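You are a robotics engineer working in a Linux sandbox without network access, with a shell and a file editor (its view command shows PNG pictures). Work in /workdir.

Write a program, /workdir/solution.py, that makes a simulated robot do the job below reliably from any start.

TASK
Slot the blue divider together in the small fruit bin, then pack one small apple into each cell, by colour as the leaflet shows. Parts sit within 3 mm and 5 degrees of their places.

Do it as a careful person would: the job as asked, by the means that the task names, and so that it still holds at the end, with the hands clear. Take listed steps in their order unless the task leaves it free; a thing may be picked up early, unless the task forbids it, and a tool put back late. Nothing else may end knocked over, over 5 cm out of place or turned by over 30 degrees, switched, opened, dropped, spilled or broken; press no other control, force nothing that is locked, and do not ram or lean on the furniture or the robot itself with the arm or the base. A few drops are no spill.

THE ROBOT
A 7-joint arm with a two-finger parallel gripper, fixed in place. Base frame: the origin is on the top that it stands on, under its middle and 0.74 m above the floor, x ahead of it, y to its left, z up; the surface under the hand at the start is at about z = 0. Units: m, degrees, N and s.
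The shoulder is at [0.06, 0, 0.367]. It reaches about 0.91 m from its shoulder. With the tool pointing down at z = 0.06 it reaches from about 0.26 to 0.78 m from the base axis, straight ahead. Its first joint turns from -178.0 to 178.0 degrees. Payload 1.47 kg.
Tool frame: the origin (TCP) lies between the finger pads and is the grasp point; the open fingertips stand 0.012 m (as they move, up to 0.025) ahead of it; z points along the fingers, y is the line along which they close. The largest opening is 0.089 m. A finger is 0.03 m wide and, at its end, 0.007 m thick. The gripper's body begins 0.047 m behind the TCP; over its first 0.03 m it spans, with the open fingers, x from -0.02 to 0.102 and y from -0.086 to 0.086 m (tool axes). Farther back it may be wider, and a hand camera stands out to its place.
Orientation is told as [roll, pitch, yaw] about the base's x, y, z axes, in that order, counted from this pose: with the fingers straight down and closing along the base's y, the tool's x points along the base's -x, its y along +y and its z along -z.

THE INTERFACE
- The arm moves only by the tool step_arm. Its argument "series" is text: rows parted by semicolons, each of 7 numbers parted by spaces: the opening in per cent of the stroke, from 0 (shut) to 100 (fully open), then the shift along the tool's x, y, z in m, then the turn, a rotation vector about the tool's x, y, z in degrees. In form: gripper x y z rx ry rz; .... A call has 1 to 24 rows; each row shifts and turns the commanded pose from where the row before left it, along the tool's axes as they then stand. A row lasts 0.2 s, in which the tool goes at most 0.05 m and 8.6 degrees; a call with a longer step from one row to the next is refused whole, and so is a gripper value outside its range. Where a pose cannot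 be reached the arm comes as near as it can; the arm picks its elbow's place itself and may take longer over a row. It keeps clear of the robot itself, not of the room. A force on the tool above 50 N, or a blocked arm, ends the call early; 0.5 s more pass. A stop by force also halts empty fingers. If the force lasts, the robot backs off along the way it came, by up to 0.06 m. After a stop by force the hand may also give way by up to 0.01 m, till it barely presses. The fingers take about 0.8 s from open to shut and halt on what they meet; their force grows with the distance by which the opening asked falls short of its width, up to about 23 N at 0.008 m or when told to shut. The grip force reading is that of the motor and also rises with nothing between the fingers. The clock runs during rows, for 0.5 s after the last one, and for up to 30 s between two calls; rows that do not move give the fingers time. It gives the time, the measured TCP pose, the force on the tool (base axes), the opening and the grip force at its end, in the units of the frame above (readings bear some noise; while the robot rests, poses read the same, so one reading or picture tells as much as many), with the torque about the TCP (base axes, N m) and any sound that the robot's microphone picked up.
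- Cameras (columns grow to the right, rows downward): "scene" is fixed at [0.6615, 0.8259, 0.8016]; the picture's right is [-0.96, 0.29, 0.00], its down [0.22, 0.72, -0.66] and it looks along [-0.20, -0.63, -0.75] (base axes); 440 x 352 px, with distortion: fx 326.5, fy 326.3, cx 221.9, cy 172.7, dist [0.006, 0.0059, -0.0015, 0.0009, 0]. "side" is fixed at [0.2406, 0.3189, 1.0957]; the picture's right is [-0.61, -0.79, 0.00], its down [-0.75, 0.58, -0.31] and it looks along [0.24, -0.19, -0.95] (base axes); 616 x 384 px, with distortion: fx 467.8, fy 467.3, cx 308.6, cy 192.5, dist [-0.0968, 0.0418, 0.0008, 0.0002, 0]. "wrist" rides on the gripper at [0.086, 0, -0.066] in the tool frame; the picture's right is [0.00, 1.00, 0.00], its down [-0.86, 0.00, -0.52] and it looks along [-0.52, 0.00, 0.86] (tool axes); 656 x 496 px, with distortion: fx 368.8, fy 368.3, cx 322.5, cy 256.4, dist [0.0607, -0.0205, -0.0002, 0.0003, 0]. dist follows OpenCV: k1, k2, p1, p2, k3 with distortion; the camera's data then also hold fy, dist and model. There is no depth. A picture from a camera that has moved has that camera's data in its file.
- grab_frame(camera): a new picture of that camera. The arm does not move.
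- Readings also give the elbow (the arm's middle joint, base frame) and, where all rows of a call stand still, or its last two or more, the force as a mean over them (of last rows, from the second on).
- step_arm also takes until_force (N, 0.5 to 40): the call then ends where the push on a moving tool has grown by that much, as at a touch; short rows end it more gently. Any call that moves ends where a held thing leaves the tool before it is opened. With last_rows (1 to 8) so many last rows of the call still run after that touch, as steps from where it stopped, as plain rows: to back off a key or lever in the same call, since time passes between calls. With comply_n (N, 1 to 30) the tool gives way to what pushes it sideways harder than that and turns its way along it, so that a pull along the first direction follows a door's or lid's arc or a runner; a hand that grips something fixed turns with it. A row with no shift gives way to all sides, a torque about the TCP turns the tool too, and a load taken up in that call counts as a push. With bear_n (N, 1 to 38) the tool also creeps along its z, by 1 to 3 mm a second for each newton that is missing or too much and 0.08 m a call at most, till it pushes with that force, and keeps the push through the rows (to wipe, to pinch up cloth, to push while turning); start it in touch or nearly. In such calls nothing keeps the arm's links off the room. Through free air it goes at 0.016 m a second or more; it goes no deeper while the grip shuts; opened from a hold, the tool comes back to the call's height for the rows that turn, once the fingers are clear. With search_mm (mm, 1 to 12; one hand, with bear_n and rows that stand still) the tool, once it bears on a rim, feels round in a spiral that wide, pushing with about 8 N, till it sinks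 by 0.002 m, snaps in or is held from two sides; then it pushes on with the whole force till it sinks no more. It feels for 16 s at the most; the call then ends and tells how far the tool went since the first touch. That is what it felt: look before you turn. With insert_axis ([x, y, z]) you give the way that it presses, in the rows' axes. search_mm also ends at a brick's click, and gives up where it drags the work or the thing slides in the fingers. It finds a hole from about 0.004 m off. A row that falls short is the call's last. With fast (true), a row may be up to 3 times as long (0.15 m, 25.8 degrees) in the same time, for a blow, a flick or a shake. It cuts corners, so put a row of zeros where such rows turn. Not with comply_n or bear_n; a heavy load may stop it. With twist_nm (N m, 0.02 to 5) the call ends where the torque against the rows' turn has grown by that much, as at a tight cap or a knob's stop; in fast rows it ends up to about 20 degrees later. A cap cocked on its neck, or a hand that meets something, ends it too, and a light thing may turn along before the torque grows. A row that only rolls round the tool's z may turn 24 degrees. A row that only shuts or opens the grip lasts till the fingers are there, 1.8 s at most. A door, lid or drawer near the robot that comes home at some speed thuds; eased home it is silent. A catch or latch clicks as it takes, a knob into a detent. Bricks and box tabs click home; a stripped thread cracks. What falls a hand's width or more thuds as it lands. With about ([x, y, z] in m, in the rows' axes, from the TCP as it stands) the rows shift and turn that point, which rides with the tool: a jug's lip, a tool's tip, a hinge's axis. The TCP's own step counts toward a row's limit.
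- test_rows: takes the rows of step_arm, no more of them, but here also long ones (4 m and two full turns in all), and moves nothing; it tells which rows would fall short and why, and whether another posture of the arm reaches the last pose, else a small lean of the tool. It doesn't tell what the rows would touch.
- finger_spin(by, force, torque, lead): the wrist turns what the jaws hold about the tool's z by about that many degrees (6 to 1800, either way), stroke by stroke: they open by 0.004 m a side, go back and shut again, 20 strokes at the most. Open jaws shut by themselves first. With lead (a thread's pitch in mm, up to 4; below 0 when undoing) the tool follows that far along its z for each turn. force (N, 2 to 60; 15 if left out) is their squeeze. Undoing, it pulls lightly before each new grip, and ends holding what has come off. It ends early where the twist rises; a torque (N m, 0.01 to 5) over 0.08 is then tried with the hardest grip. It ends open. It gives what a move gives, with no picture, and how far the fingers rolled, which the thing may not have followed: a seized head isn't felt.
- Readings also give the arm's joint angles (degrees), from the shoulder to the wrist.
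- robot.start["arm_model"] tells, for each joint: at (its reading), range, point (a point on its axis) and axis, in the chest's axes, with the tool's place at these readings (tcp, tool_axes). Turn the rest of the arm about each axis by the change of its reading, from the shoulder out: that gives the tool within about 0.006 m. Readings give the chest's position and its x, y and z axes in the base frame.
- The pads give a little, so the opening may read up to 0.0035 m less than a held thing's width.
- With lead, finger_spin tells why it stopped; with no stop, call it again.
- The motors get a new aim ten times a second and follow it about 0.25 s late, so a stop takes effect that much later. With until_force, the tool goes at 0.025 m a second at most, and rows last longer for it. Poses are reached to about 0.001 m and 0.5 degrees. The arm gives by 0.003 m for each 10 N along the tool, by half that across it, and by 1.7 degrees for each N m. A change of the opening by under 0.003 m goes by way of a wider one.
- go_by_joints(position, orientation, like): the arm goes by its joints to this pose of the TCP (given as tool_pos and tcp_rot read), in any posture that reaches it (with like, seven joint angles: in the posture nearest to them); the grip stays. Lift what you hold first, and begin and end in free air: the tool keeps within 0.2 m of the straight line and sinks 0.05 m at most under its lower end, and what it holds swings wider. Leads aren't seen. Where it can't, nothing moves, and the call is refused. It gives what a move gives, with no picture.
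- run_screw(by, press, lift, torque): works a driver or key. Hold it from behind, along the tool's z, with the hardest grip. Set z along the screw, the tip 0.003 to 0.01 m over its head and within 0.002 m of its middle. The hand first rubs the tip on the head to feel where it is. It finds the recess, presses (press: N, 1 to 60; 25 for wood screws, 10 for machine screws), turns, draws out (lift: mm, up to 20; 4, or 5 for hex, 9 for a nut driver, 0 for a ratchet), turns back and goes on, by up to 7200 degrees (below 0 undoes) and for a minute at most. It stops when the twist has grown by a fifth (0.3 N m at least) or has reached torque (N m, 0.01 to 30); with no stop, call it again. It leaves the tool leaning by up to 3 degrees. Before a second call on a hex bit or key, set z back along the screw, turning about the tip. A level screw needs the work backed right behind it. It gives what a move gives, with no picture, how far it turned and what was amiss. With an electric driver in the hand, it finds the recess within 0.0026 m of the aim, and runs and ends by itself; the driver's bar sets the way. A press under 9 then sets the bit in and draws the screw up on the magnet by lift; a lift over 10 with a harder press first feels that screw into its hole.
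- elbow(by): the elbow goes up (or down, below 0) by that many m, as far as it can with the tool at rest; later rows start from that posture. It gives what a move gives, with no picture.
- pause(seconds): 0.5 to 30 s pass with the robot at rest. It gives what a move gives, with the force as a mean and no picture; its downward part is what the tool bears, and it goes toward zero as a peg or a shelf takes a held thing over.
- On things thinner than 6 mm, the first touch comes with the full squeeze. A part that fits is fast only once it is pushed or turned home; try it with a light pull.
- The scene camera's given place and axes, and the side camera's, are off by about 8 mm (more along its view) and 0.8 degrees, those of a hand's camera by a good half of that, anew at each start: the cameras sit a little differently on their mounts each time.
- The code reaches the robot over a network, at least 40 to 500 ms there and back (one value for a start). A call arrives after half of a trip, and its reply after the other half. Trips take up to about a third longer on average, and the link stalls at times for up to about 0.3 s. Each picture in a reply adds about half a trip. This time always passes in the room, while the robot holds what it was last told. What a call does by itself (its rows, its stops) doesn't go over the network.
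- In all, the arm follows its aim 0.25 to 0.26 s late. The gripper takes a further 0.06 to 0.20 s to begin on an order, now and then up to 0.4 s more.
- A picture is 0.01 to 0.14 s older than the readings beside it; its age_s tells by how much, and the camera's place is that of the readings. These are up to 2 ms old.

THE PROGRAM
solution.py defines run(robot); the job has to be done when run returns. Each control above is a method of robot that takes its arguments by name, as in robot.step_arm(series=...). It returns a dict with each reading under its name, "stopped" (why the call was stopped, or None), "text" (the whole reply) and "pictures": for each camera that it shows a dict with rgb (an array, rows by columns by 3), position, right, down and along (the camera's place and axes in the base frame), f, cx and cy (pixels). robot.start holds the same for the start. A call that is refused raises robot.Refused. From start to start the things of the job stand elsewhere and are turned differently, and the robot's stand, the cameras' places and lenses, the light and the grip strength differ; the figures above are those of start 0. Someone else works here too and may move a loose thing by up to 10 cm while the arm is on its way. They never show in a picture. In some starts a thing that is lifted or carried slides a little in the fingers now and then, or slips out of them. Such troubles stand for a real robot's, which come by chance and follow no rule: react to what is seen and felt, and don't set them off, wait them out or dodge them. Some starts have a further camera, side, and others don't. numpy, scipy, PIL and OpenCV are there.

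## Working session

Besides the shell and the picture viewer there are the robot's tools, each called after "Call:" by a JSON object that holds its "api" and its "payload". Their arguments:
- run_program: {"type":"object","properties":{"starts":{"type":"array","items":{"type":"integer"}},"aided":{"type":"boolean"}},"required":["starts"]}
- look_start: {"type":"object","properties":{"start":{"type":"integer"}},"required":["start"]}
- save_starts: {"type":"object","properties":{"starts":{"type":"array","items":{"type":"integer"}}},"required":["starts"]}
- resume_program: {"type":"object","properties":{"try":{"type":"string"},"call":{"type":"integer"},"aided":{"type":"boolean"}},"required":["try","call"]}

Start 0 reads:
time: 0.0
tool_pos: [0.3194, -0.2652, 0.2983]
tcp_rot: [0.0, 0.0, 0.0]
ft_force: [-0.1, -0.7, 0.8]
torque: [-0.03, -0.01, 0.0]
gripper_width: 0.0888
grip_force: 0.0
joint angles: [-51.0, -17.2, 5.1, 139.4, 1.8, 57.7, 132.9]
elbow: [0.0409, 0.0302, 0.6624]
chest position: [0.0001, -0.0, 0.3671]
chest axes: [[1.0, -0.0002, 0.0], [0.0002, 1.0, 0.0], [0.0, 0.0, 1.0]]
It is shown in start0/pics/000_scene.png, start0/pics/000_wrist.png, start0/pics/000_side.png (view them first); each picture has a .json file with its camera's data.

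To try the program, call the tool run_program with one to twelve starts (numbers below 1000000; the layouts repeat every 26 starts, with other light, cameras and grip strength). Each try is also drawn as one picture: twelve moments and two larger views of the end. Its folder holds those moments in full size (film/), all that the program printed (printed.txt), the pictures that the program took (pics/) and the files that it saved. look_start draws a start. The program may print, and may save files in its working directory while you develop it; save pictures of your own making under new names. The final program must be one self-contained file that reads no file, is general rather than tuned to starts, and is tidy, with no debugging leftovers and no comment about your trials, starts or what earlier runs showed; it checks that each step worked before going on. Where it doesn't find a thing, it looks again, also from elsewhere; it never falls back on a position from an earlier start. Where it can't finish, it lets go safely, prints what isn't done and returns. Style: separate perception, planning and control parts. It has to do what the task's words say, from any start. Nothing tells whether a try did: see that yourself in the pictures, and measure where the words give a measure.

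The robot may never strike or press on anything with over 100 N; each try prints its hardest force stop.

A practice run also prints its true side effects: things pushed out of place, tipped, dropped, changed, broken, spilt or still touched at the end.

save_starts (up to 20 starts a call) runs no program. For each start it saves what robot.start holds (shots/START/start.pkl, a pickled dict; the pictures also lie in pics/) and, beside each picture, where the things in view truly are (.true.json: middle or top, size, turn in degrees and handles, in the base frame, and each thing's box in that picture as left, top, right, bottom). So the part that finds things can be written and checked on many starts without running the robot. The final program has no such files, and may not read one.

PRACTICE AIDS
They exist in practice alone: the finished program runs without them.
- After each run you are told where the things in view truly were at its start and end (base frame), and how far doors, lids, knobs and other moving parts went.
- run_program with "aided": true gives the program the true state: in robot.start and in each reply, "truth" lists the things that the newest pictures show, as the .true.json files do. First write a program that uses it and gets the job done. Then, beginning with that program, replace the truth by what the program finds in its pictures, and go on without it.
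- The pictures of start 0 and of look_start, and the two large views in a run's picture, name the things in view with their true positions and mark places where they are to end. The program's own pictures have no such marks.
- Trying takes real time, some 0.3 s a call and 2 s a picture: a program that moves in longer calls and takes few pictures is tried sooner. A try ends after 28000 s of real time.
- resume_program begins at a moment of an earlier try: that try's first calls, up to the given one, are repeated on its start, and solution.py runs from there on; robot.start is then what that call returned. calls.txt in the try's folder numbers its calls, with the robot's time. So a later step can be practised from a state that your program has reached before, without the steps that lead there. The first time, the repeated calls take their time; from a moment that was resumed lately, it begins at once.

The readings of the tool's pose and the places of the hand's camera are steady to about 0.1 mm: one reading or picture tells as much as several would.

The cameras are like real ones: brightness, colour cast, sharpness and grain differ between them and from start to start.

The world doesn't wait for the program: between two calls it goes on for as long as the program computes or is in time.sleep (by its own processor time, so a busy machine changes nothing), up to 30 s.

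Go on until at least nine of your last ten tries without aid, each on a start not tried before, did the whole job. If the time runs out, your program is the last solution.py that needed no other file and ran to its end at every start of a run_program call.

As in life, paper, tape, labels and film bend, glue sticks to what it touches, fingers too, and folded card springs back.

```bash
cd /workdir; ls -laR . | head -50; cat start0/pics/*.json; nproc; python3 -V
```

```text
.:
total 16
drwxr-xr-x  4 agent agent 4096 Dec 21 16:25 .
drwxr-xr-x 22 root  root  4096 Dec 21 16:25 ..
drwxr-xr-x  2 agent agent 4096 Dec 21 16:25 pics
drwxr-xr-x  3 agent agent 4096 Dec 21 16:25 start0

./pics:
total 8
drwxr-xr-x 2 agent agent 4096 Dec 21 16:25 .
drwxr-xr-x 4 agent agent 4096 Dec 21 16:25 ..

./start0:
total 12
drwxr-xr-x 3 agent agent 4096 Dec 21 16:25 .
drwxr-xr-x 4 agent agent 4096 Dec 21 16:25 ..
drwxr-xr-x 2 agent agent 4096 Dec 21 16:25 pics

./start0/pics:
total 1084
drwxr-xr-x 2 agent agent   4096 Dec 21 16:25 .
drwxr-xr-x 3 agent agent   4096 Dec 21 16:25 ..
-rw-r--r-- 1 agent agent    275 Jan  1  1970 000_scene.json
-rw-r--r-- 1 agent agent 286058 Jan  1  1970 000_scene.png
-rw-r--r-- 1 agent agent    275 Jan  1  1970 000_side.json
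-rw-r--r-- 1 agent agent 355693 Jan  1  1970 000_side.png
-rw-r--r-- 1 agent agent    276 Jan  1  1970 000_wrist.json
-rw-r--r-- 1 agent agent 443758 Jan  1  1970 000_wrist.png
{"position": [0.6615, 0.8259, 0.8016], "right": [-0.9557, 0.2945, 0.0], "down": [0.2205, 0.7155, -0.6629], "along": [-0.1952, -0.6335, -0.7487], "f": 326.5, "cx": 221.9, "cy": 172.7, "fy": 326.3, "dist": [0.006, 0.0059, -0.0015, 0.0009, 0], "model": "radial", "age_s": 0.088}{"position": [0.2406, 0.3189, 1.0957], "right": [-0.613, -0.7901, 0.0], "down": [-0.7517, 0.5832, -0.308], "along": [0.2433, -0.1888, -0.9514], "f": 467.8, "cx": 308.6, "cy": 192.5, "fy": 467.3, "dist": [-0.0968, 0.0418, 0.0008, 0.0002, 0], "model": "radial", "age_s": 0.106}{"position": [0.2331, -0.2656, 0.364], "right": [0.0012, 1.0, -0.0002], "down": [0.8561, -0.0009, 0.5167], "along": [0.5167, -0.0008, -0.8561], "f": 368.8, "cx": 322.5, "cy": 256.4, "fy": 368.3, "dist": [0.0607, -0.0205, -0.0002, 0.0003, 0], "model": "radial", "age_s": 0.098}2
Python 3.13.15
```

View /workdir/start0/pics/000_scene.png

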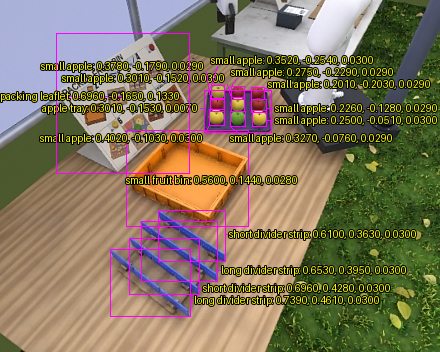

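View /workdir/start0/pics/000_wrist.png

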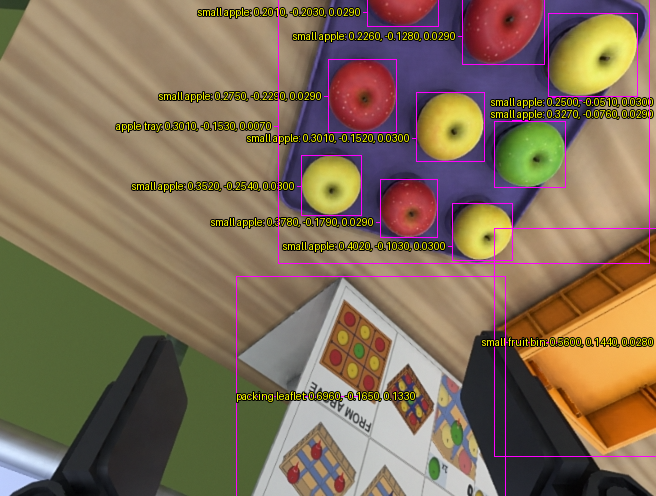

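View /workdir/start0/pics/000_side.png

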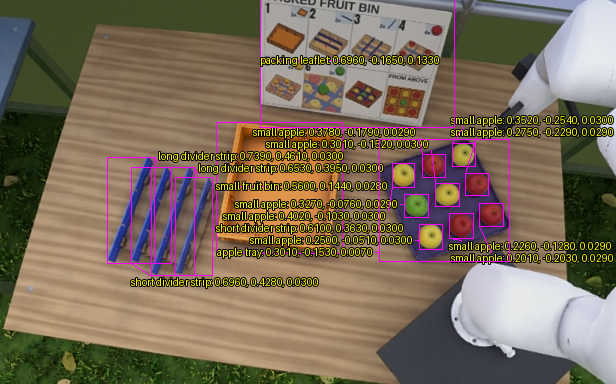

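Call:
{"api": "save_starts", "payload": {"starts": [0,1,2,3,4,5,6,7,8,9,10,11,12]}}

```text
shots/0: start.pkl, pics/000_scene.true.json, pics/000_wrist.true.json, pics/000_side.true.json
shots/1: start.pkl, pics/000_scene.true.json, pics/000_wrist.true.json, pics/000_side.true.json
shots/2: start.pkl, pics/000_scene.true.json, pics/000_wrist.true.json, pics/000_side.true.json
shots/3: start.pkl, pics/000_scene.true.json, pics/000_wrist.true.json, pics/000_side.true.json
shots/4: start.pkl, pics/000_scene.true.json, pics/000_wrist.true.json, pics/000_side.true.json
shots/5: start.pkl, pics/000_scene.true.json, pics/000_wrist.true.json, pics/000_side.true.json
shots/6: start.pkl, pics/000_scene.true.json, pics/000_wrist.true.json, pics/000_side.true.json
shots/7: start.pkl, pics/000_scene.true.json, pics/000_wrist.true.json, pics/000_side.true.json
shots/8: start.pkl, pics/000_scene.true.json, pics/000_wrist.true.json, pics/000_side.true.json
shots/9: start.pkl, pics/000_scene.true.json, pics/000_wrist.true.json, pics/000_side.true.json
shots/10: start.pkl, pics/000_scene.true.json, pics/000_wrist.true.json, pics/000_side.true.json
shots/11: start.pkl, pics/000_scene.true.json, pics/000_wrist.true.json, pics/000_side.true.json
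shots/12: start.pkl, pics/000_scene.true.json, pics/000_wrist.true.json, pics/000_side.true.json
```

```bash
cd /workdir; ls shots/0 shots/0/pics; python3 -c "
import json,pickle
import numpy as np
for c in ['scene','side']:
  d=json.load(open(f'shots/0/pics/000_{c}.true.json'))
  print(type(d))
  for x in (d if isinstance(d,list) else d.items()): print(x)
s=pickle.load(open('shots/0/start.pkl','rb'))
for k,v in s.items():
  if k!='pictures': print(k,v)
for k,v in s['pictures'].items(): print(k,{a:(b if a!='rgb' else b.shape) for a,b in v.items()})
"
```

```text
shots/0:
pics
start.pkl

shots/0/pics:
000_scene.json
000_scene.png
000_scene.true.json
000_side.json
000_side.png
000_side.true.json
000_wrist.json
000_wrist.png
000_wrist.true.json
<class 'dict'>
('time_s', 0.0)
('things', [{'name': 'small fruit bin', 'centre': [0.56, 0.144, 0.028], 'size': [0.288, 0.258, 0.056], 'yaw': -45.0, 'tilt': 0, 'foot_top_z': [0.0, 0.056], 'box': [126, 130, 248, 226]}, {'name': 'long divider strip', 'centre': [0.739, 0.461, 0.03], 'size': [0.262, 0.003, 0.04], 'yaw': -53.0, 'tilt': 0, 'foot_top_z': [0.01, 0.05], 'box': [110, 249, 190, 316]}, {'name': 'short divider strip', 'centre': [0.696, 0.428, 0.03], 'size': [0.232, 0.003, 0.04], 'yaw': -53.0, 'tilt': 0, 'foot_top_z': [0.01, 0.05], 'box': [129, 238, 199, 294]}, {'name': 'long divider strip', 'centre': [0.653, 0.395, 0.03], 'size': [0.262, 0.003, 0.04], 'yaw': -53.0, 'tilt': 0, 'foot_top_z': [0.01, 0.05], 'box': [141, 221, 217, 281]}, {'name': 'short divider strip', 'centre': [0.61, 0.363, 0.03], 'size': [0.232, 0.003, 0.04], 'yaw': -53.0, 'tilt': 0, 'foot_top_z': [0.01, 0.05], 'box': [158, 210, 225, 261]}, {'name': 'small apple', 'centre': [0.25, -0.051, 0.03], 'size': [0.052, 0.056, 0.052], 'yaw': 71.0, 'tilt': 0, 'foot_top_z':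 [0.004, 0.056], 'box': [252, 110, 266, 126]}, {'name': 'small apple', 'centre': [0.226, -0.128, 0.029], 'size': [0.053, 0.054, 0.049], 'yaw': 138.0, 'tilt': 0, 'foot_top_z': [0.004, 0.053], 'box': [251, 99, 266, 112]}, {'name': 'small apple', 'centre': [0.201, -0.203, 0.029], 'size': [0.053, 0.054, 0.049], 'yaw': -155.0, 'tilt': 0, 'foot_top_z': [0.004, 0.053], 'box': [251, 87, 264, 99]}, {'name': 'small apple', 'centre': [0.327, -0.076, 0.029], 'size': [0.051, 0.055, 0.05], 'yaw': -88.0, 'tilt': 0, 'foot_top_z': [0.004, 0.054], 'box': [230, 111, 245, 126]}, {'name': 'small apple', 'centre': [0.301, -0.152, 0.03], 'size': [0.052, 0.056, 0.052], 'yaw': -21.0, 'tilt': 0, 'foot_top_z': [0.004, 0.056], 'box': [231, 97, 244, 111]}, {'name': 'small apple', 'centre': [0.275, -0.229, 0.029], 'size': [0.053, 0.054, 0.049], 'yaw': 46.0, 'tilt': 0, 'foot_top_z': [0.004, 0.053], 'box': [231, 86, 244, 99]}, {'name': 'small apple', 'centre': [0.402, -0.103, 0.03], 'size': [0.052, 0.056, 0.052], 'yaw': 113.0, 'tilt': 0, 'foot_top_z': [0.004, 0.056], 'box': [209, 109, 224, 125]}, {'name': 'small apple', 'centre': [0.378, -0.179, 0.029], 'size': [0.053, 0.054, 0.049], 'yaw': -180.0, 'tilt': 0, 'foot_top_z': [0.004, 0.053], 'box': [210, 98, 224, 111]}, {'name': 'small apple', 'centre': [0.352, -0.254, 0.03], 'size': [0.052, 0.056, 0.052], 'yaw': -113.0, 'tilt': 0, 'foot_top_z': [0.004, 0.056], 'box': [211, 85, 224, 99]}, {'name': 'apple tray', 'centre': [0.301, -0.153, 0.007], 'size': [0.25, 0.25, 0.014], 'yaw': -109.0, 'tilt': 0, 'foot_top_z': [0.0, 0.014], 'box': [204, 90, 271, 132]}, {'name': 'packing leaflet', 'centre': [0.696, -0.165, 0.133], 'size': [0.42, 0.193, 0.265], 'yaw': -137.0, 'tilt': 0, 'foot_top_z': [0.0, 0.265], 'box': [56, 33, 189, 173]}])
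<class 'dict'>
('time_s', 0.0)
('things', [{'name': 'small fruit bin', 'centre': [0.56, 0.144, 0.028], 'size': [0.288, 0.258, 0.056], 'yaw': -45.0, 'tilt': 0, 'foot_top_z': [0.0, 0.056], 'box': [216, 122, 342, 253]}, {'name': 'long divider strip', 'centre': [0.739, 0.461, 0.03], 'size': [0.262, 0.003, 0.04], 'yaw': -53.0, 'tilt': 0, 'foot_top_z': [0.01, 0.05], 'box': [107, 157, 154, 263]}, {'name': 'short divider strip', 'centre': [0.696, 0.428, 0.03], 'size': [0.232, 0.003, 0.04], 'yaw': -53.0, 'tilt': 0, 'foot_top_z': [0.01, 0.05], 'box': [131, 167, 171, 263]}, {'name': 'long divider strip', 'centre': [0.653, 0.395, 0.03], 'size': [0.262, 0.003, 0.04], 'yaw': -53.0, 'tilt': 0, 'foot_top_z': [0.01, 0.05], 'box': [151, 167, 194, 275]}, {'name': 'short divider strip', 'centre': [0.61, 0.363, 0.03], 'size': [0.232, 0.003, 0.04], 'yaw': -53.0, 'tilt': 0, 'foot_top_z': [0.01, 0.05], 'box': [175, 177, 212, 275]}, {'name': 'small apple', 'centre': [0.25, -0.051, 0.03], 'size': [0.052, 0.056, 0.052], 'yaw': 71.0, 'tilt': 0, 'foot_top_z': [0.004, 0.056], 'box': [419, 224, 442, 249]}, {'name': 'small apple', 'centre': [0.226, -0.128, 0.029], 'size': [0.053, 0.054, 0.049], 'yaw': 138.0, 'tilt': 0, 'foot_top_z': [0.004, 0.053], 'box': [449, 213, 473, 238]}, {'name': 'small apple', 'centre': [0.201, -0.203, 0.029], 'size': [0.053, 0.054, 0.049], 'yaw': -155.0, 'tilt': 0, 'foot_top_z': [0.004, 0.053], 'box': [479, 203, 503, 226]}, {'name': 'small apple', 'centre': [0.327, -0.076, 0.029], 'size': [0.051, 0.055, 0.05], 'yaw': -88.0, 'tilt': 0, 'foot_top_z': [0.004, 0.054], 'box': [404, 194, 428, 217]}, {'name': 'small apple', 'centre': [0.301, -0.152, 0.03], 'size': [0.052, 0.056, 0.052], 'yaw': -21.0, 'tilt': 0, 'foot_top_z': [0.004, 0.056], 'box': [435, 183, 459, 206]}, {'name': 'small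 apple', 'centre': [0.275, -0.229, 0.029], 'size': [0.053, 0.054, 0.049], 'yaw': 46.0, 'tilt': 0, 'foot_top_z': [0.004, 0.053], 'box': [465, 173, 488, 195]}, {'name': 'small apple', 'centre': [0.402, -0.103, 0.03], 'size': [0.052, 0.056, 0.052], 'yaw': 113.0, 'tilt': 0, 'foot_top_z': [0.004, 0.056], 'box': [392, 163, 414, 187]}, {'name': 'small apple', 'centre': [0.378, -0.179, 0.029], 'size': [0.053, 0.054, 0.049], 'yaw': -180.0, 'tilt': 0, 'foot_top_z': [0.004, 0.053], 'box': [422, 154, 445, 177]}, {'name': 'small apple', 'centre': [0.352, -0.254, 0.03], 'size': [0.052, 0.056, 0.052], 'yaw': -113.0, 'tilt': 0, 'foot_top_z': [0.004, 0.056], 'box': [452, 143, 475, 166]}, {'name': 'apple tray', 'centre': [0.301, -0.153, 0.007], 'size': [0.25, 0.25, 0.014], 'yaw': -109.0, 'tilt': 0, 'foot_top_z': [0.0, 0.014], 'box': [379, 139, 509, 261]}, {'name': 'packing leaflet', 'centre': [0.696, -0.165, 0.133], 'size': [0.42, 0.193, 0.265], 'yaw': -137.0, 'tilt': 0, 'foot_top_z': [0.0, 0.265], 'box': [260, -6, 454, 127]}])
stopped None
text time: 0.0
tool_pos: [0.3194, -0.2652, 0.2983]
tcp_rot: [0.0, 0.0, 0.0]
ft_force: [-0.1, -0.7, 0.8]
torque: [-0.03, -0.01, 0.0]
gripper_width: 0.0888
grip_force: 0.0
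joint angles: [-51.0, -17.2, 5.1, 139.4, 1.8, 57.7, 132.9]
elbow: [0.0409, 0.0302, 0.6624]
chest position: [0.0001, -0.0, 0.3671]
chest axes: [[1.0, -0.0002, 0.0], [0.0002, 1.0, 0.0], [0.0, 0.0, 1.0]]
time 0.0
tool_pos [0.3194, -0.2652, 0.2983]
tcp_rot [0.0, 0.0, 0.0]
ft_force [-0.1, -0.7, 0.8]
torque [-0.03, -0.01, 0.0]
gripper_width 0.0888
grip_force 0.0
joint angles [-51.0, -17.2, 5.1, 139.4, 1.8, 57.7, 132.9]
elbow [0.0409, 0.0302, 0.6624]
chest position [0.0001, -0.0, 0.3671]
chest axes [[1.0, -0.0002, 0.0], [0.0002, 1.0, 0.0], [0.0, 0.0, 1.0]]
arm_model {'at': [-51.01, -17.18, 5.09, 139.4, 1.77, 57.73, 132.91], 'range': [[-175.0, 175.0], [-116.0, 118.0], [-175.0, 175.0], [-3.0, 181.0], [-175.0, 175.0], [-95.0, 178.0], [-175.0, 175.0]], 'point': [[0.06, 0.0, 0.0], [0.06, 0.0, 0.0], [0.0056, 0.0673, 0.28], [0.0406, 0.0314, 0.2954], [0.2677, -0.2094, 0.178], [0.2677, -0.2094, 0.178], [0.3194, -0.2651, 0.081]], 'axis': [[0.0, 0.0, 1.0], [0.7773, 0.6291, 0.0], [-0.1858, 0.2296, 0.9554], [0.7209, 0.6925, -0.0262], [0.5756, -0.6194, -0.5339], [0.7325, 0.6807, 0.0], [0.0, 0.0, -1.0]], 'slides': [False, False, False, False, False, False, False], 'tcp': [0.3194, -0.2651, -0.0688], 'tool_axes': [[-1.0, 0.0002, 0.0], [0.0002, 1.0, 0.0], [0.0, 0.0, -1.0]]}
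scene {'position': array([0.6615, 0.8259, 0.8016]), 'right': array([-0.9557,  0.2945,  0.    ]), 'down': array([ 0.2205,  0.7155, -0.6629]), 'along': array([-0.1952, -0.6335, -0.7487]), 'f': 326.5, 'cx': 221.9, 'cy': 172.7, 'fy': 326.3, 'dist': array([ 0.006 ,  0.0059, -0.0015,  0.0009,  0.    ]), 'model': 'radial', 'age_s': 0.088, 'rgb': (352, 440, 3)}
wrist {'position': array([ 0.2331, -0.2656,  0.364 ]), 'right': array([ 1.2e-03,  1.0e+00, -2.0e-04]), 'down': array([ 0.8561, -0.0009,  0.5167]), 'along': array([ 5.167e-01, -8.000e-04, -8.561e-01]), 'f': 368.8, 'cx': 322.5, 'cy': 256.4, 'fy': 368.3, 'dist': array([ 0.0607, -0.0205, -0.0002,  0.0003,  0.    ]), 'model': 'radial', 'age_s': 0.098, 'rgb': (496, 656, 3)}
side {'position': array([0.2406, 0.3189, 1.0957]), 'right': array([-0.613 , -0.7901,  0.    ]), 'down': array([-0.7517,  0.5832, -0.308 ]), 'along': array([ 0.2433, -0.1888, -0.9514]), 'f': 467.8, 'cx': 308.6, 'cy': 192.5, 'fy': 467.3, 'dist': array([-0.0968,  0.0418,  0.0008,  0.0002,  0.    ]), 'model': 'radial', 'age_s': 0.106, 'rgb': (384, 616, 3)}
```

Call:
{"api": "save_starts", "payload": {"starts": [13,14,15,16,17,18,19,20,21,22,23,24,25]}}

```text
shots/13: start.pkl, pics/000_scene.true.json, pics/000_wrist.true.json, pics/000_side.true.json
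shots/14: start.pkl, pics/000_scene.true.json, pics/000_wrist.true.json, pics/000_side.true.json
shots/15: start.pkl, pics/000_scene.true.json, pics/000_wrist.true.json, pics/000_side.true.json
shots/16: start.pkl, pics/000_scene.true.json, pics/000_wrist.true.json, pics/000_side.true.json
shots/17: start.pkl, pics/000_scene.true.json, pics/000_wrist.true.json, pics/000_side.true.json
shots/18: start.pkl, pics/000_scene.true.json, pics/000_wrist.true.json, pics/000_side.true.json
shots/19: start.pkl, pics/000_scene.true.json, pics/000_wrist.true.json, pics/000_side.true.json
shots/20: start.pkl, pics/000_scene.true.json, pics/000_wrist.true.json, pics/000_side.true.json
shots/21: start.pkl, pics/000_scene.true.json, pics/000_wrist.true.json, pics/000_side.true.json
shots/22: start.pkl, pics/000_scene.true.json, pics/000_wrist.true.json, pics/000_side.true.json
shots/23: start.pkl, pics/000_scene.true.json, pics/000_wrist.true.json, pics/000_side.true.json
shots/24: start.pkl, pics/000_scene.true.json, pics/000_wrist.true.json, pics/000_side.true.json
shots/25: start.pkl, pics/000_scene.true.json, pics/000_wrist.true.json, pics/000_side.true.json
```

```bash
cd /workdir; cat > mont.py <<'E'
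import sys,cv2,numpy as np
def mont(ims,cols,w=None):
    h=max(i.shape[0] for i in ims); w=max(i.shape[1] for i in ims)
    rows=(len(ims)+cols-1)//cols
    M=np.zeros((rows*h,cols*w,3),np.uint8)
    for k,i in enumerate(ims):
        r,c=divmod(k,cols); M[r*h:r*h+i.shape[0],c*w:c*w+i.shape[1]]=i
    return M
if __name__=='__main__':
    out=sys.argv[1]; cols=int(sys.argv[2]); sc=float(sys.argv[3])
    ims=[]
    for f in sys.argv[4:]:
        i=cv2.imread(f); i=cv2.resize(i,None,fx=sc,fy=sc,interpolation=cv2.INTER_CUBIC if sc>1 else cv2.INTER_AREA)
        cv2.putText(i,f[-32:],(2,12),0,0.4,(255,255,255),1); ims.append(i)
    cv2.imwrite(out,mont(ims,cols))
E
python3 mont.py pics/m.png 4 1 shots/{0..11}/pics/000_scene.png; python3 mont.py pics/m2.png 1 2.5 shots/0/pics/000_side.png
```

```text
(no output)
```

View /workdir/pics/m.png

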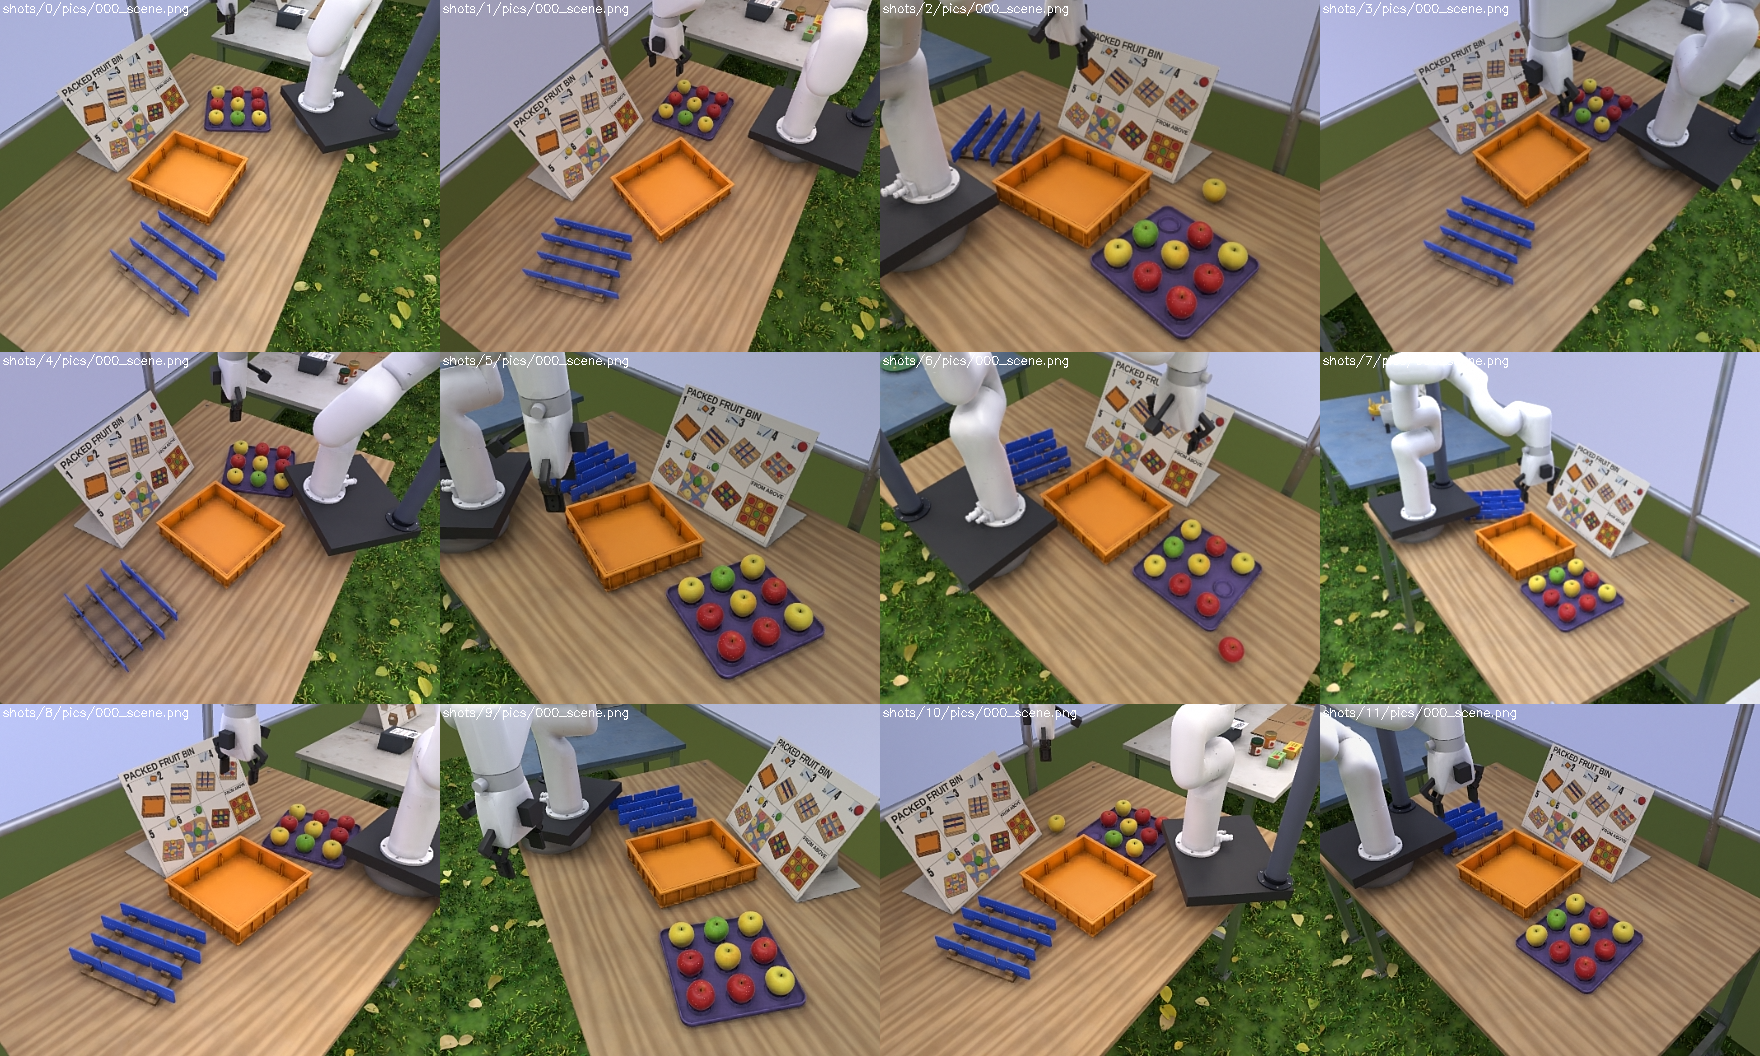

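View /workdir/pics/m2.png

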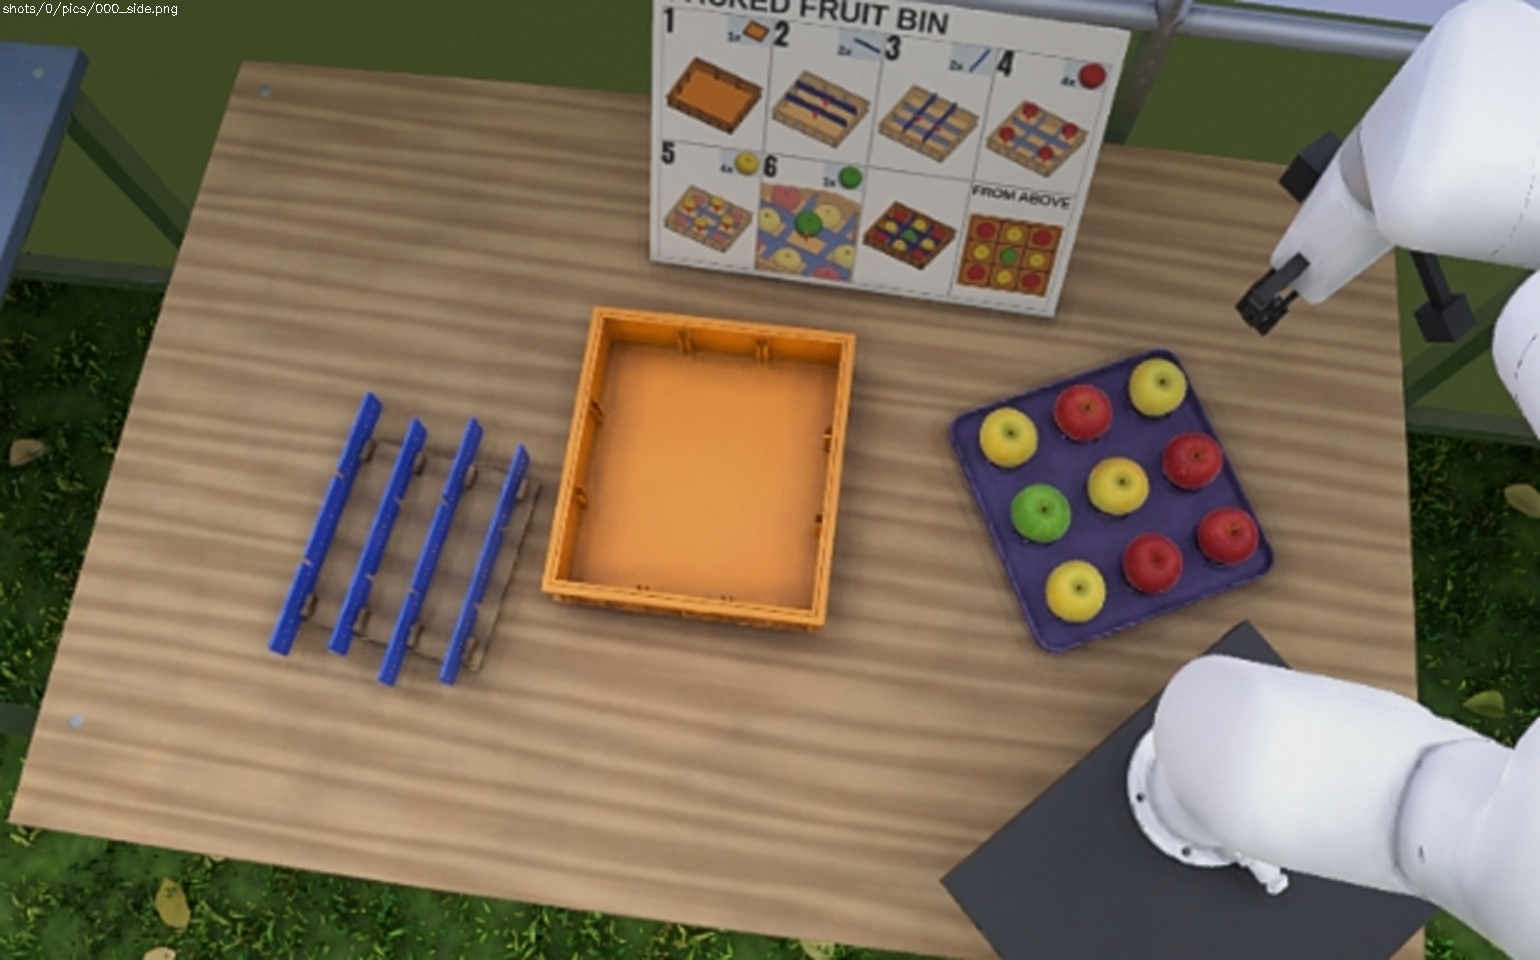

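```bash
cd /workdir; python3 mont.py pics/m.png 4 1 shots/{12..25}/pics/000_scene.png; cat > truth.py <<'E'
import json,glob,pickle,numpy as np
def truth(s):
    T={}
    for f in glob.glob(f'shots/{s}/pics/*.true.json'):
        for t in json.load(open(f))['things']:
            T[(t['name'],tuple(t['centre']))]=t
    return list(T.values())
if __name__=='__main__':
  for s in range(26):
    st=pickle.load(open(f'shots/{s}/start.pkl','rb'))
    T=truth(s)
    print(s,st['tool_pos'],st['tcp_rot'],list(st['pictures']),st['joint angles'])
    for t in T:
        if t['name']!='small apple': print('   ',t['name'][:8],t['centre'],t['yaw'],'r=%.2f'%np.hypot(*t['centre'][:2]), t['size'] if s<2 or 'bin' in t['name'] else '',end=';')
    print()
E
python3 truth.py
```

```text
0 [0.3194, -0.2652, 0.2983] [0.0, 0.0, 0.0] ['scene', 'wrist', 'side'] [-51.0, -17.2, 5.1, 139.4, 1.8, 57.7, 132.9]
    small fr [0.56, 0.144, 0.028] -45.0 r=0.58 [0.288, 0.258, 0.056];    long div [0.739, 0.461, 0.03] -53.0 r=0.87 [0.262, 0.003, 0.04];    short di [0.696, 0.428, 0.03] -53.0 r=0.82 [0.232, 0.003, 0.04];    long div [0.653, 0.395, 0.03] -53.0 r=0.76 [0.262, 0.003, 0.04];    short di [0.61, 0.363, 0.03] -53.0 r=0.71 [0.232, 0.003, 0.04];    apple tr [0.301, -0.153, 0.007] -109.0 r=0.34 [0.25, 0.25, 0.014];    packing  [0.696, -0.165, 0.133] -137.0 r=0.72 [0.42, 0.193, 0.265];
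1 [0.1608, -0.4345, 0.2525] [0.0, 0.0, 0.0] ['scene', 'wrist', 'side'] [-76.7, 0.9, -0.2, 128.9, 0.0, 50.2, 103.1]
    small fr [0.416, -0.265, 0.028] -22.0 r=0.49 [0.288, 0.258, 0.056];    long div [0.821, -0.338, 0.03] -74.0 r=0.89 [0.262, 0.003, 0.04];    short di [0.769, -0.353, 0.03] -74.0 r=0.85 [0.232, 0.003, 0.04];    long div [0.717, -0.368, 0.03] -74.0 r=0.81 [0.262, 0.003, 0.04];    short di [0.665, -0.383, 0.03] -74.0 r=0.77 [0.232, 0.003, 0.04];    apple tr [0.043, -0.377, 0.007] -177.0 r=0.38 [0.25, 0.25, 0.014];    packing  [0.4, -0.609, 0.133] 180.0 r=0.73 [0.42, 0.193, 0.265];
2 [0.4617, -0.0328, 0.2699] [0.0, 0.0, 0.0] ['scene', 'wrist', 'side'] [79.2, -41.7, -74.5, 133.0, -43.9, 67.7, -150.4]
    small fr [0.325, -0.169, 0.028] 95.0 r=0.37 [0.288, 0.258, 0.056];    long div [0.312, 0.222, 0.03] 31.0 r=0.38 ;    short di [0.339, 0.175, 0.03] 31.0 r=0.38 ;    long div [0.367, 0.129, 0.03] 31.0 r=0.39 ;    short di [0.394, 0.082, 0.03] 31.0 r=0.40 ;    packing  [0.61, -0.123, 0.133] -90.0 r=0.62 ;    strip ra [0.353, 0.152, 0.012] -59.0 r=0.38 ;
3 [0.4284, -0.1618, 0.3422] [0.0, 0.0, 0.0] ['scene', 'wrist', 'side'] [-52.5, -15.0, 26.5, 128.4, 7.3, 65.3, 150.1]
    small fr [0.383, -0.275, 0.028] 179.0 r=0.47 [0.288, 0.258, 0.056];    long div [0.757, -0.124, 0.03] -68.0 r=0.77 ;    short di [0.707, -0.144, 0.03] -68.0 r=0.72 ;    long div [0.657, -0.164, 0.03] -68.0 r=0.68 ;    short di [0.607, -0.185, 0.03] -68.0 r=0.63 ;    strip ra [0.682, -0.154, 0.012] -158.0 r=0.70 ;
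4 [0.3137, -0.1806, 0.3078] [0.0, 0.0, 0.0] ['scene', 'wrist', 'side'] [-51.7, -31.6, 14.7, 148.2, 8.6, 62.8, 136.9]
    small fr [0.392, 0.023, 0.028] 123.0 r=0.39 [0.288, 0.258, 0.056];    long div [0.768, 0.261, 0.03] -58.0 r=0.81 ;    short di [0.722, 0.233, 0.03] -58.0 r=0.76 ;    long div [0.676, 0.204, 0.03] -58.0 r=0.71 ;    short di [0.63, 0.176, 0.03] -58.0 r=0.65 ;    apple tr [0.179, -0.237, 0.007] -113.0 r=0.30 ;    packing  [0.619, -0.215, 0.133] -132.0 r=0.66 ;
5 [0.3574, -0.2708, 0.3105] [0.0, 0.0, 0.0] ['scene', 'wrist', 'side'] [-49.1, -11.8, 6.5, 132.3, 1.5, 59.5, 136.4]
    small fr [0.444, -0.044, 0.028] -60.0 r=0.45 [0.288, 0.258, 0.056];    long div [0.235, 0.299, 0.03] 44.0 r=0.38 ;    short di [0.273, 0.26, 0.03] 44.0 r=0.38 ;    long div [0.31, 0.221, 0.03] 44.0 r=0.38 ;    short di [0.348, 0.182, 0.03] 44.0 r=0.39 ;
6 [0.3745, -0.2964, 0.3108] [0.0, 0.0, 0.0] ['scene', 'wrist', 'side'] [-49.0, -6.1, 5.5, 126.4, 0.7, 59.6, 136.1]
    small fr [0.304, -0.15, 0.028] -95.0 r=0.34 [0.288, 0.258, 0.056];    long div [0.303, 0.253, 0.03] -17.0 r=0.39 ;    short di [0.287, 0.202, 0.03] -17.0 r=0.35 ;    long div [0.271, 0.15, 0.03] -17.0 r=0.31 ;    short di [0.256, 0.098, 0.03] -17.0 r=0.27 ;    packing  [0.572, -0.103, 0.133] -89.0 r=0.58 ;    apple tr [0.315, -0.465, 0.007] -90.0 r=0.56 ;
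7 [0.4652, 0.2625, 0.2867] [0.0, 0.0, 0.0] ['scene', 'wrist', 'side'] [12.7, 5.2, 20.8, 118.1, -2.2, 57.1, -145.4]
    small fr [0.362, 0.278, 0.028] -178.0 r=0.46 [0.288, 0.258, 0.056];    long div [-0.027, 0.355, 0.03] 63.0 r=0.36 ;    short di [0.021, 0.33, 0.03] 63.0 r=0.33 ;    long div [0.069, 0.306, 0.03] 63.0 r=0.31 ;    short di [0.117, 0.281, 0.03] 63.0 r=0.30 ;    apple tr [0.66, 0.268, 0.007] 1.0 r=0.71 ;    packing  [0.365, 0.607, 0.133] -1.0 r=0.71 ;
8 [0.2629, -0.3954, 0.2622] [0.0, 0.0, 0.0] ['scene', 'wrist', 'side'] [-62.6, -0.2, -0.2, 128.5, 0.0, 51.7, 117.1]
    small fr [0.382, -0.284, 0.028] 179.0 r=0.48 [0.288, 0.258, 0.056];    long div [0.766, -0.273, 0.03] -72.0 r=0.81 ;    short di [0.714, -0.29, 0.03] -72.0 r=0.77 ;    long div [0.663, -0.307, 0.03] -72.0 r=0.73 ;    short di [0.612, -0.323, 0.03] -72.0 r=0.69 ;    packing  [0.268, -0.567, 0.133] -179.0 r=0.63 ;    apple tr [0.034, -0.285, 0.007] -164.0 r=0.29 ;
9 [0.2378, -0.4221, 0.2556] [0.0, 0.0, 0.0] ['scene', 'wrist', 'side'] [-65.7, 2.8, -1.5, 126.0, 0.1, 51.1, 112.8]
    small fr [0.451, -0.032, 0.028] -137.0 r=0.45 [0.288, 0.258, 0.056];    long div [0.199, 0.266, 0.03] 43.0 r=0.33 ;    short di [0.236, 0.227, 0.03] 43.0 r=0.33 ;    long div [0.273, 0.187, 0.03] 43.0 r=0.33 ;    short di [0.31, 0.148, 0.03] 43.0 r=0.34 ;
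10 [0.4749, -0.2439, 0.2912] [0.0, 0.0, 0.0] ['scene', 'wrist', 'side'] [-52.9, 4.7, 23.0, 117.9, -2.2, 57.8, 151.2]
    small fr [0.378, 0.049, 0.028] 131.0 r=0.38 [0.288, 0.258, 0.056];    long div [0.651, 0.3, 0.03] -28.0 r=0.72 ;    short di [0.625, 0.253, 0.03] -28.0 r=0.67 ;    long div [0.6, 0.205, 0.03] -28.0 r=0.63 ;    short di [0.574, 0.158, 0.03] -28.0 r=0.60 ;    packing  [0.707, -0.105, 0.133] -125.0 r=0.71 ;    apple tr [0.228, -0.199, 0.007] -133.0 r=0.30 ;
11 [0.3636, 0.0927, 0.3463] [0.0, 0.0, 0.0] ['scene', 'wrist', 'side'] [70.0, -43.9, -41.9, 140.6, -28.4, 76.8, -135.8]
    small fr [0.357, 0.285, 0.028] 6.0 r=0.46 [0.288, 0.258, 0.056];    long div [-0.042, 0.303, 0.03] 86.0 r=0.31 ;    short di [0.012, 0.3, 0.03] 86.0 r=0.30 ;    long div [0.066, 0.296, 0.03] 86.0 r=0.30 ;    short di [0.12, 0.293, 0.03] 86.0 r=0.32 ;
12 [0.4476, -0.119, 0.2927] [0.0, 0.0, 0.1] ['scene', 'wrist', 'side'] [-105.6, -53.1, 71.9, 129.4, 50.7, 79.1, 122.7]
    small fr [0.289, -0.248, 0.028] -103.0 r=0.38 [0.288, 0.258, 0.056];    long div [0.355, 0.175, 0.03] -7.0 r=0.40 ;    short di [0.348, 0.122, 0.03] -7.0 r=0.37 ;    long div [0.341, 0.068, 0.03] -7.0 r=0.35 ;    short di [0.335, 0.014, 0.03] -7.0 r=0.34 ;    packing  [0.595, -0.186, 0.133] -85.0 r=0.62 ;    strip ra [0.345, 0.095, 0.012] -97.0 r=0.36 ;
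13 [0.394, -0.3211, 0.3474] [0.0, 0.0, 0.0] ['scene', 'wrist', 'side'] [-46.4, -1.9, 2.5, 115.7, 0.1, 66.2, 136.1]
    small fr [0.389, -0.234, 0.028] 179.0 r=0.45 [0.288, 0.258, 0.056];    long div [0.753, -0.133, 0.03] -83.0 r=0.76 ;    short di [0.699, -0.14, 0.03] -83.0 r=0.71 ;    long div [0.646, -0.146, 0.03] -83.0 r=0.66 ;    short di [0.592, -0.153, 0.03] -83.0 r=0.61 ;    packing  [0.333, -0.56, 0.133] 179.0 r=0.65 ;
14 [0.3544, -0.2597, 0.2651] [0.0, 0.0, 0.0] ['scene', 'wrist', 'side'] [-48.4, -10.2, 6.8, 138.6, 1.5, 51.5, 137.4]
    small fr [0.43, 0.057, 0.028] -40.0 r=0.43 [0.288, 0.258, 0.056];    long div [0.795, 0.29, 0.03] -61.0 r=0.85 ;    short di [0.748, 0.263, 0.03] -61.0 r=0.79 ;    long div [0.701, 0.237, 0.03] -61.0 r=0.74 ;    short di [0.654, 0.21, 0.03] -61.0 r=0.69 ;    apple tr [0.248, -0.194, 0.007] -129.0 r=0.31 ;    packing  [0.643, -0.199, 0.133] -133.0 r=0.67 ;
15 [0.3248, 0.2977, 0.3252] [0.0, 0.0, 0.0] ['scene', 'wrist', 'side'] [42.2, -13.4, 5.8, 131.3, 1.5, 62.1, -132.9]
    small fr [0.584, 0.12, 0.028] -135.0 r=0.60 [0.288, 0.258, 0.056];    long div [0.798, 0.409, 0.03] -36.0 r=0.90 ;    short di [0.767, 0.365, 0.03] -36.0 r=0.85 ;    long div [0.735, 0.321, 0.03] -36.0 r=0.80 ;    short di [0.704, 0.277, 0.03] -36.0 r=0.76 ;
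16 [0.3942, -0.3092, 0.3495] [0.0, 0.0, 0.0] ['scene', 'wrist', 'side'] [-46.0, -3.5, 3.1, 117.2, 0.2, 66.3, 137.1]
    small fr [0.437, -0.257, 0.028] -4.0 r=0.51 [0.288, 0.258, 0.056];    long div [0.818, -0.298, 0.03] -80.0 r=0.87 ;    short di [0.765, -0.308, 0.03] -80.0 r=0.82 ;    long div [0.712, -0.318, 0.03] -80.0 r=0.78 ;    short di [0.659, -0.328, 0.03] -80.0 r=0.74 ;    packing  [0.517, -0.595, 0.133] 174.0 r=0.79 ;
17 [0.3758, 0.2633, 0.282] [0.0, 0.0, 0.0] ['scene', 'wrist', 'side'] [34.0, -8.0, 5.7, 133.5, 1.0, 54.5, -140.9]
    small fr [0.453, 0.008, 0.028] -47.0 r=0.45 [0.288, 0.258, 0.056];    long div [0.243, 0.312, 0.03] 33.0 r=0.40 ;    short di [0.272, 0.267, 0.03] 33.0 r=0.38 ;    long div [0.301, 0.222, 0.03] 33.0 r=0.37 ;    short di [0.331, 0.176, 0.03] 33.0 r=0.37 ;    strip ra [0.287, 0.244, 0.012] -57.0 r=0.38 ;    packing  [0.706, 0.15, 0.133] -46.0 r=0.72 ;
18 [0.5252, -0.0988, 0.2591] [0.0, -0.1, 0.0] ['scene', 'wrist', 'side'] [64.0, 48.8, -91.4, 118.1, 51.9, 72.9, 131.3]
    small fr [0.347, 0.318, 0.028] -12.0 r=0.47 [0.288, 0.258, 0.056];    long div [-0.059, 0.359, 0.03] 84.0 r=0.36 ;    short di [-0.005, 0.353, 0.03] 84.0 r=0.35 ;    long div [0.048, 0.347, 0.03] 84.0 r=0.35 ;    short di [0.102, 0.341, 0.03] 84.0 r=0.36 ;
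19 [0.4761, -0.2418, 0.25] [0.0, 0.0, 0.0] ['scene', 'wrist', 'side'] [-30.7, 7.4, 0.6, 121.4, -0.1, 51.2, 149.9]
    small fr [0.415, -0.317, 0.028] 169.0 r=0.52 [0.288, 0.258, 0.056];    long div [0.825, -0.245, 0.03] -106.0 r=0.86 ;    short di [0.773, -0.23, 0.03] -106.0 r=0.81 ;    long div [0.722, -0.216, 0.03] -106.0 r=0.75 ;    short di [0.67, -0.201, 0.03] -106.0 r=0.70 ;    strip ra [0.747, -0.223, 0.012] 164.0 r=0.78 ;    packing  [0.445, -0.611, 0.133] 178.0 r=0.76 ;
20 [0.4403, 0.1642, 0.3513] [0.0, 0.0, 0.0] ['scene', 'wrist', 'side'] [68.5, -15.5, -41.3, 124.8, -11.0, 67.3, -147.4]
    small fr [0.471, 0.091, 0.028] -134.0 r=0.48 [0.288, 0.258, 0.056];    long div [0.787, 0.301, 0.03] -56.0 r=0.84 ;    short di [0.742, 0.27, 0.03] -56.0 r=0.79 ;    long div [0.697, 0.24, 0.03] -56.0 r=0.74 ;    short di [0.653, 0.21, 0.03] -56.0 r=0.69 ;
21 [0.2969, -0.2002, 0.3345] [0.0, 0.0, 0.0] ['scene', 'wrist', 'side'] [-46.9, -32.4, 5.7, 145.0, 3.3, 67.3, 136.7]
    small fr [0.504, 0.073, 0.028] -135.0 r=0.51 [0.288, 0.258, 0.056];    long div [0.765, 0.339, 0.03] -25.0 r=0.84 ;    short di [0.742, 0.29, 0.03] -25.0 r=0.80 ;    long div [0.72, 0.241, 0.03] -25.0 r=0.76 ;    short di [0.697, 0.193, 0.03] -25.0 r=0.72 ;    apple tr [0.282, -0.188, 0.007] -117.0 r=0.34 ;
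22 [0.4453, 0.2236, 0.2931] [0.0, 0.0, 0.0] ['scene', 'wrist', 'side'] [24.2, -2.4, 5.8, 125.5, 0.3, 56.9, -150.1]
    small fr [0.323, 0.329, 0.028] 80.0 r=0.46 [0.288, 0.258, 0.056];    long div [-0.042, 0.313, 0.03] 81.0 r=0.32 ;    short di [0.011, 0.304, 0.03] 81.0 r=0.30 ;    long div [0.064, 0.295, 0.03] 81.0 r=0.30 ;    short di [0.118, 0.286, 0.03] 81.0 r=0.31 ;    apple tr [0.682, 0.232, 0.007] -30.0 r=0.72 ;    packing  [0.356, 0.61, 0.133] 0.0 r=0.71 ;
23 [0.4651, 0.2624, 0.2947] [0.0, 0.0, 0.0] ['scene', 'wrist', 'side'] [13.5, 4.6, 19.9, 117.3, -1.8, 58.4, -145.7]
    small fr [0.345, 0.069, 0.028] -91.0 r=0.35 [0.288, 0.258, 0.056];    long div [0.226, 0.445, 0.03] 11.0 r=0.50 ;    short di [0.236, 0.392, 0.03] 11.0 r=0.46 ;    long div [0.247, 0.339, 0.03] 11.0 r=0.42 ;    short di [0.258, 0.286, 0.03] 11.0 r=0.39 ;    packing  [0.595, 0.068, 0.133] -88.0 r=0.60 ;    strip ra [0.242, 0.366, 0.012] -79.0 r=0.44 ;
24 [0.4292, -0.1732, 0.3463] [0.0, 0.0, 0.0] ['scene', 'wrist', 'side'] [-55.4, -14.2, 27.8, 126.9, 7.2, 65.9, 148.8]
    small fr [0.403, -0.267, 0.028] -112.0 r=0.48 [0.288, 0.258, 0.056];    long div [0.8, -0.273, 0.03] -109.0 r=0.85 ;    short di [0.749, -0.256, 0.03] -109.0 r=0.79 ;    long div [0.698, -0.238, 0.03] -109.0 r=0.74 ;    short di [0.647, -0.22, 0.03] -109.0 r=0.68 ;
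25 [0.3278, 0.2577, 0.2855] [0.0, 0.0, 0.0] ['scene', 'wrist', 'side'] [38.7, -16.1, 5.0, 140.6, 1.7, 55.4, -137.4]
    small fr [0.351, 0.28, 0.028] -83.0 r=0.45 [0.288, 0.258, 0.056];    long div [-0.031, 0.304, 0.03] 113.0 r=0.31 ;    short di [0.019, 0.325, 0.03] 113.0 r=0.33 ;    long div [0.069, 0.346, 0.03] 113.0 r=0.35 ;    short di [0.119, 0.367, 0.03] 113.0 r=0.39 ;    packing  [0.466, 0.584, 0.133] 3.0 r=0.75 ;    strip ra [0.044, 0.335, 0.012] 23.0 r=0.34 ;
```

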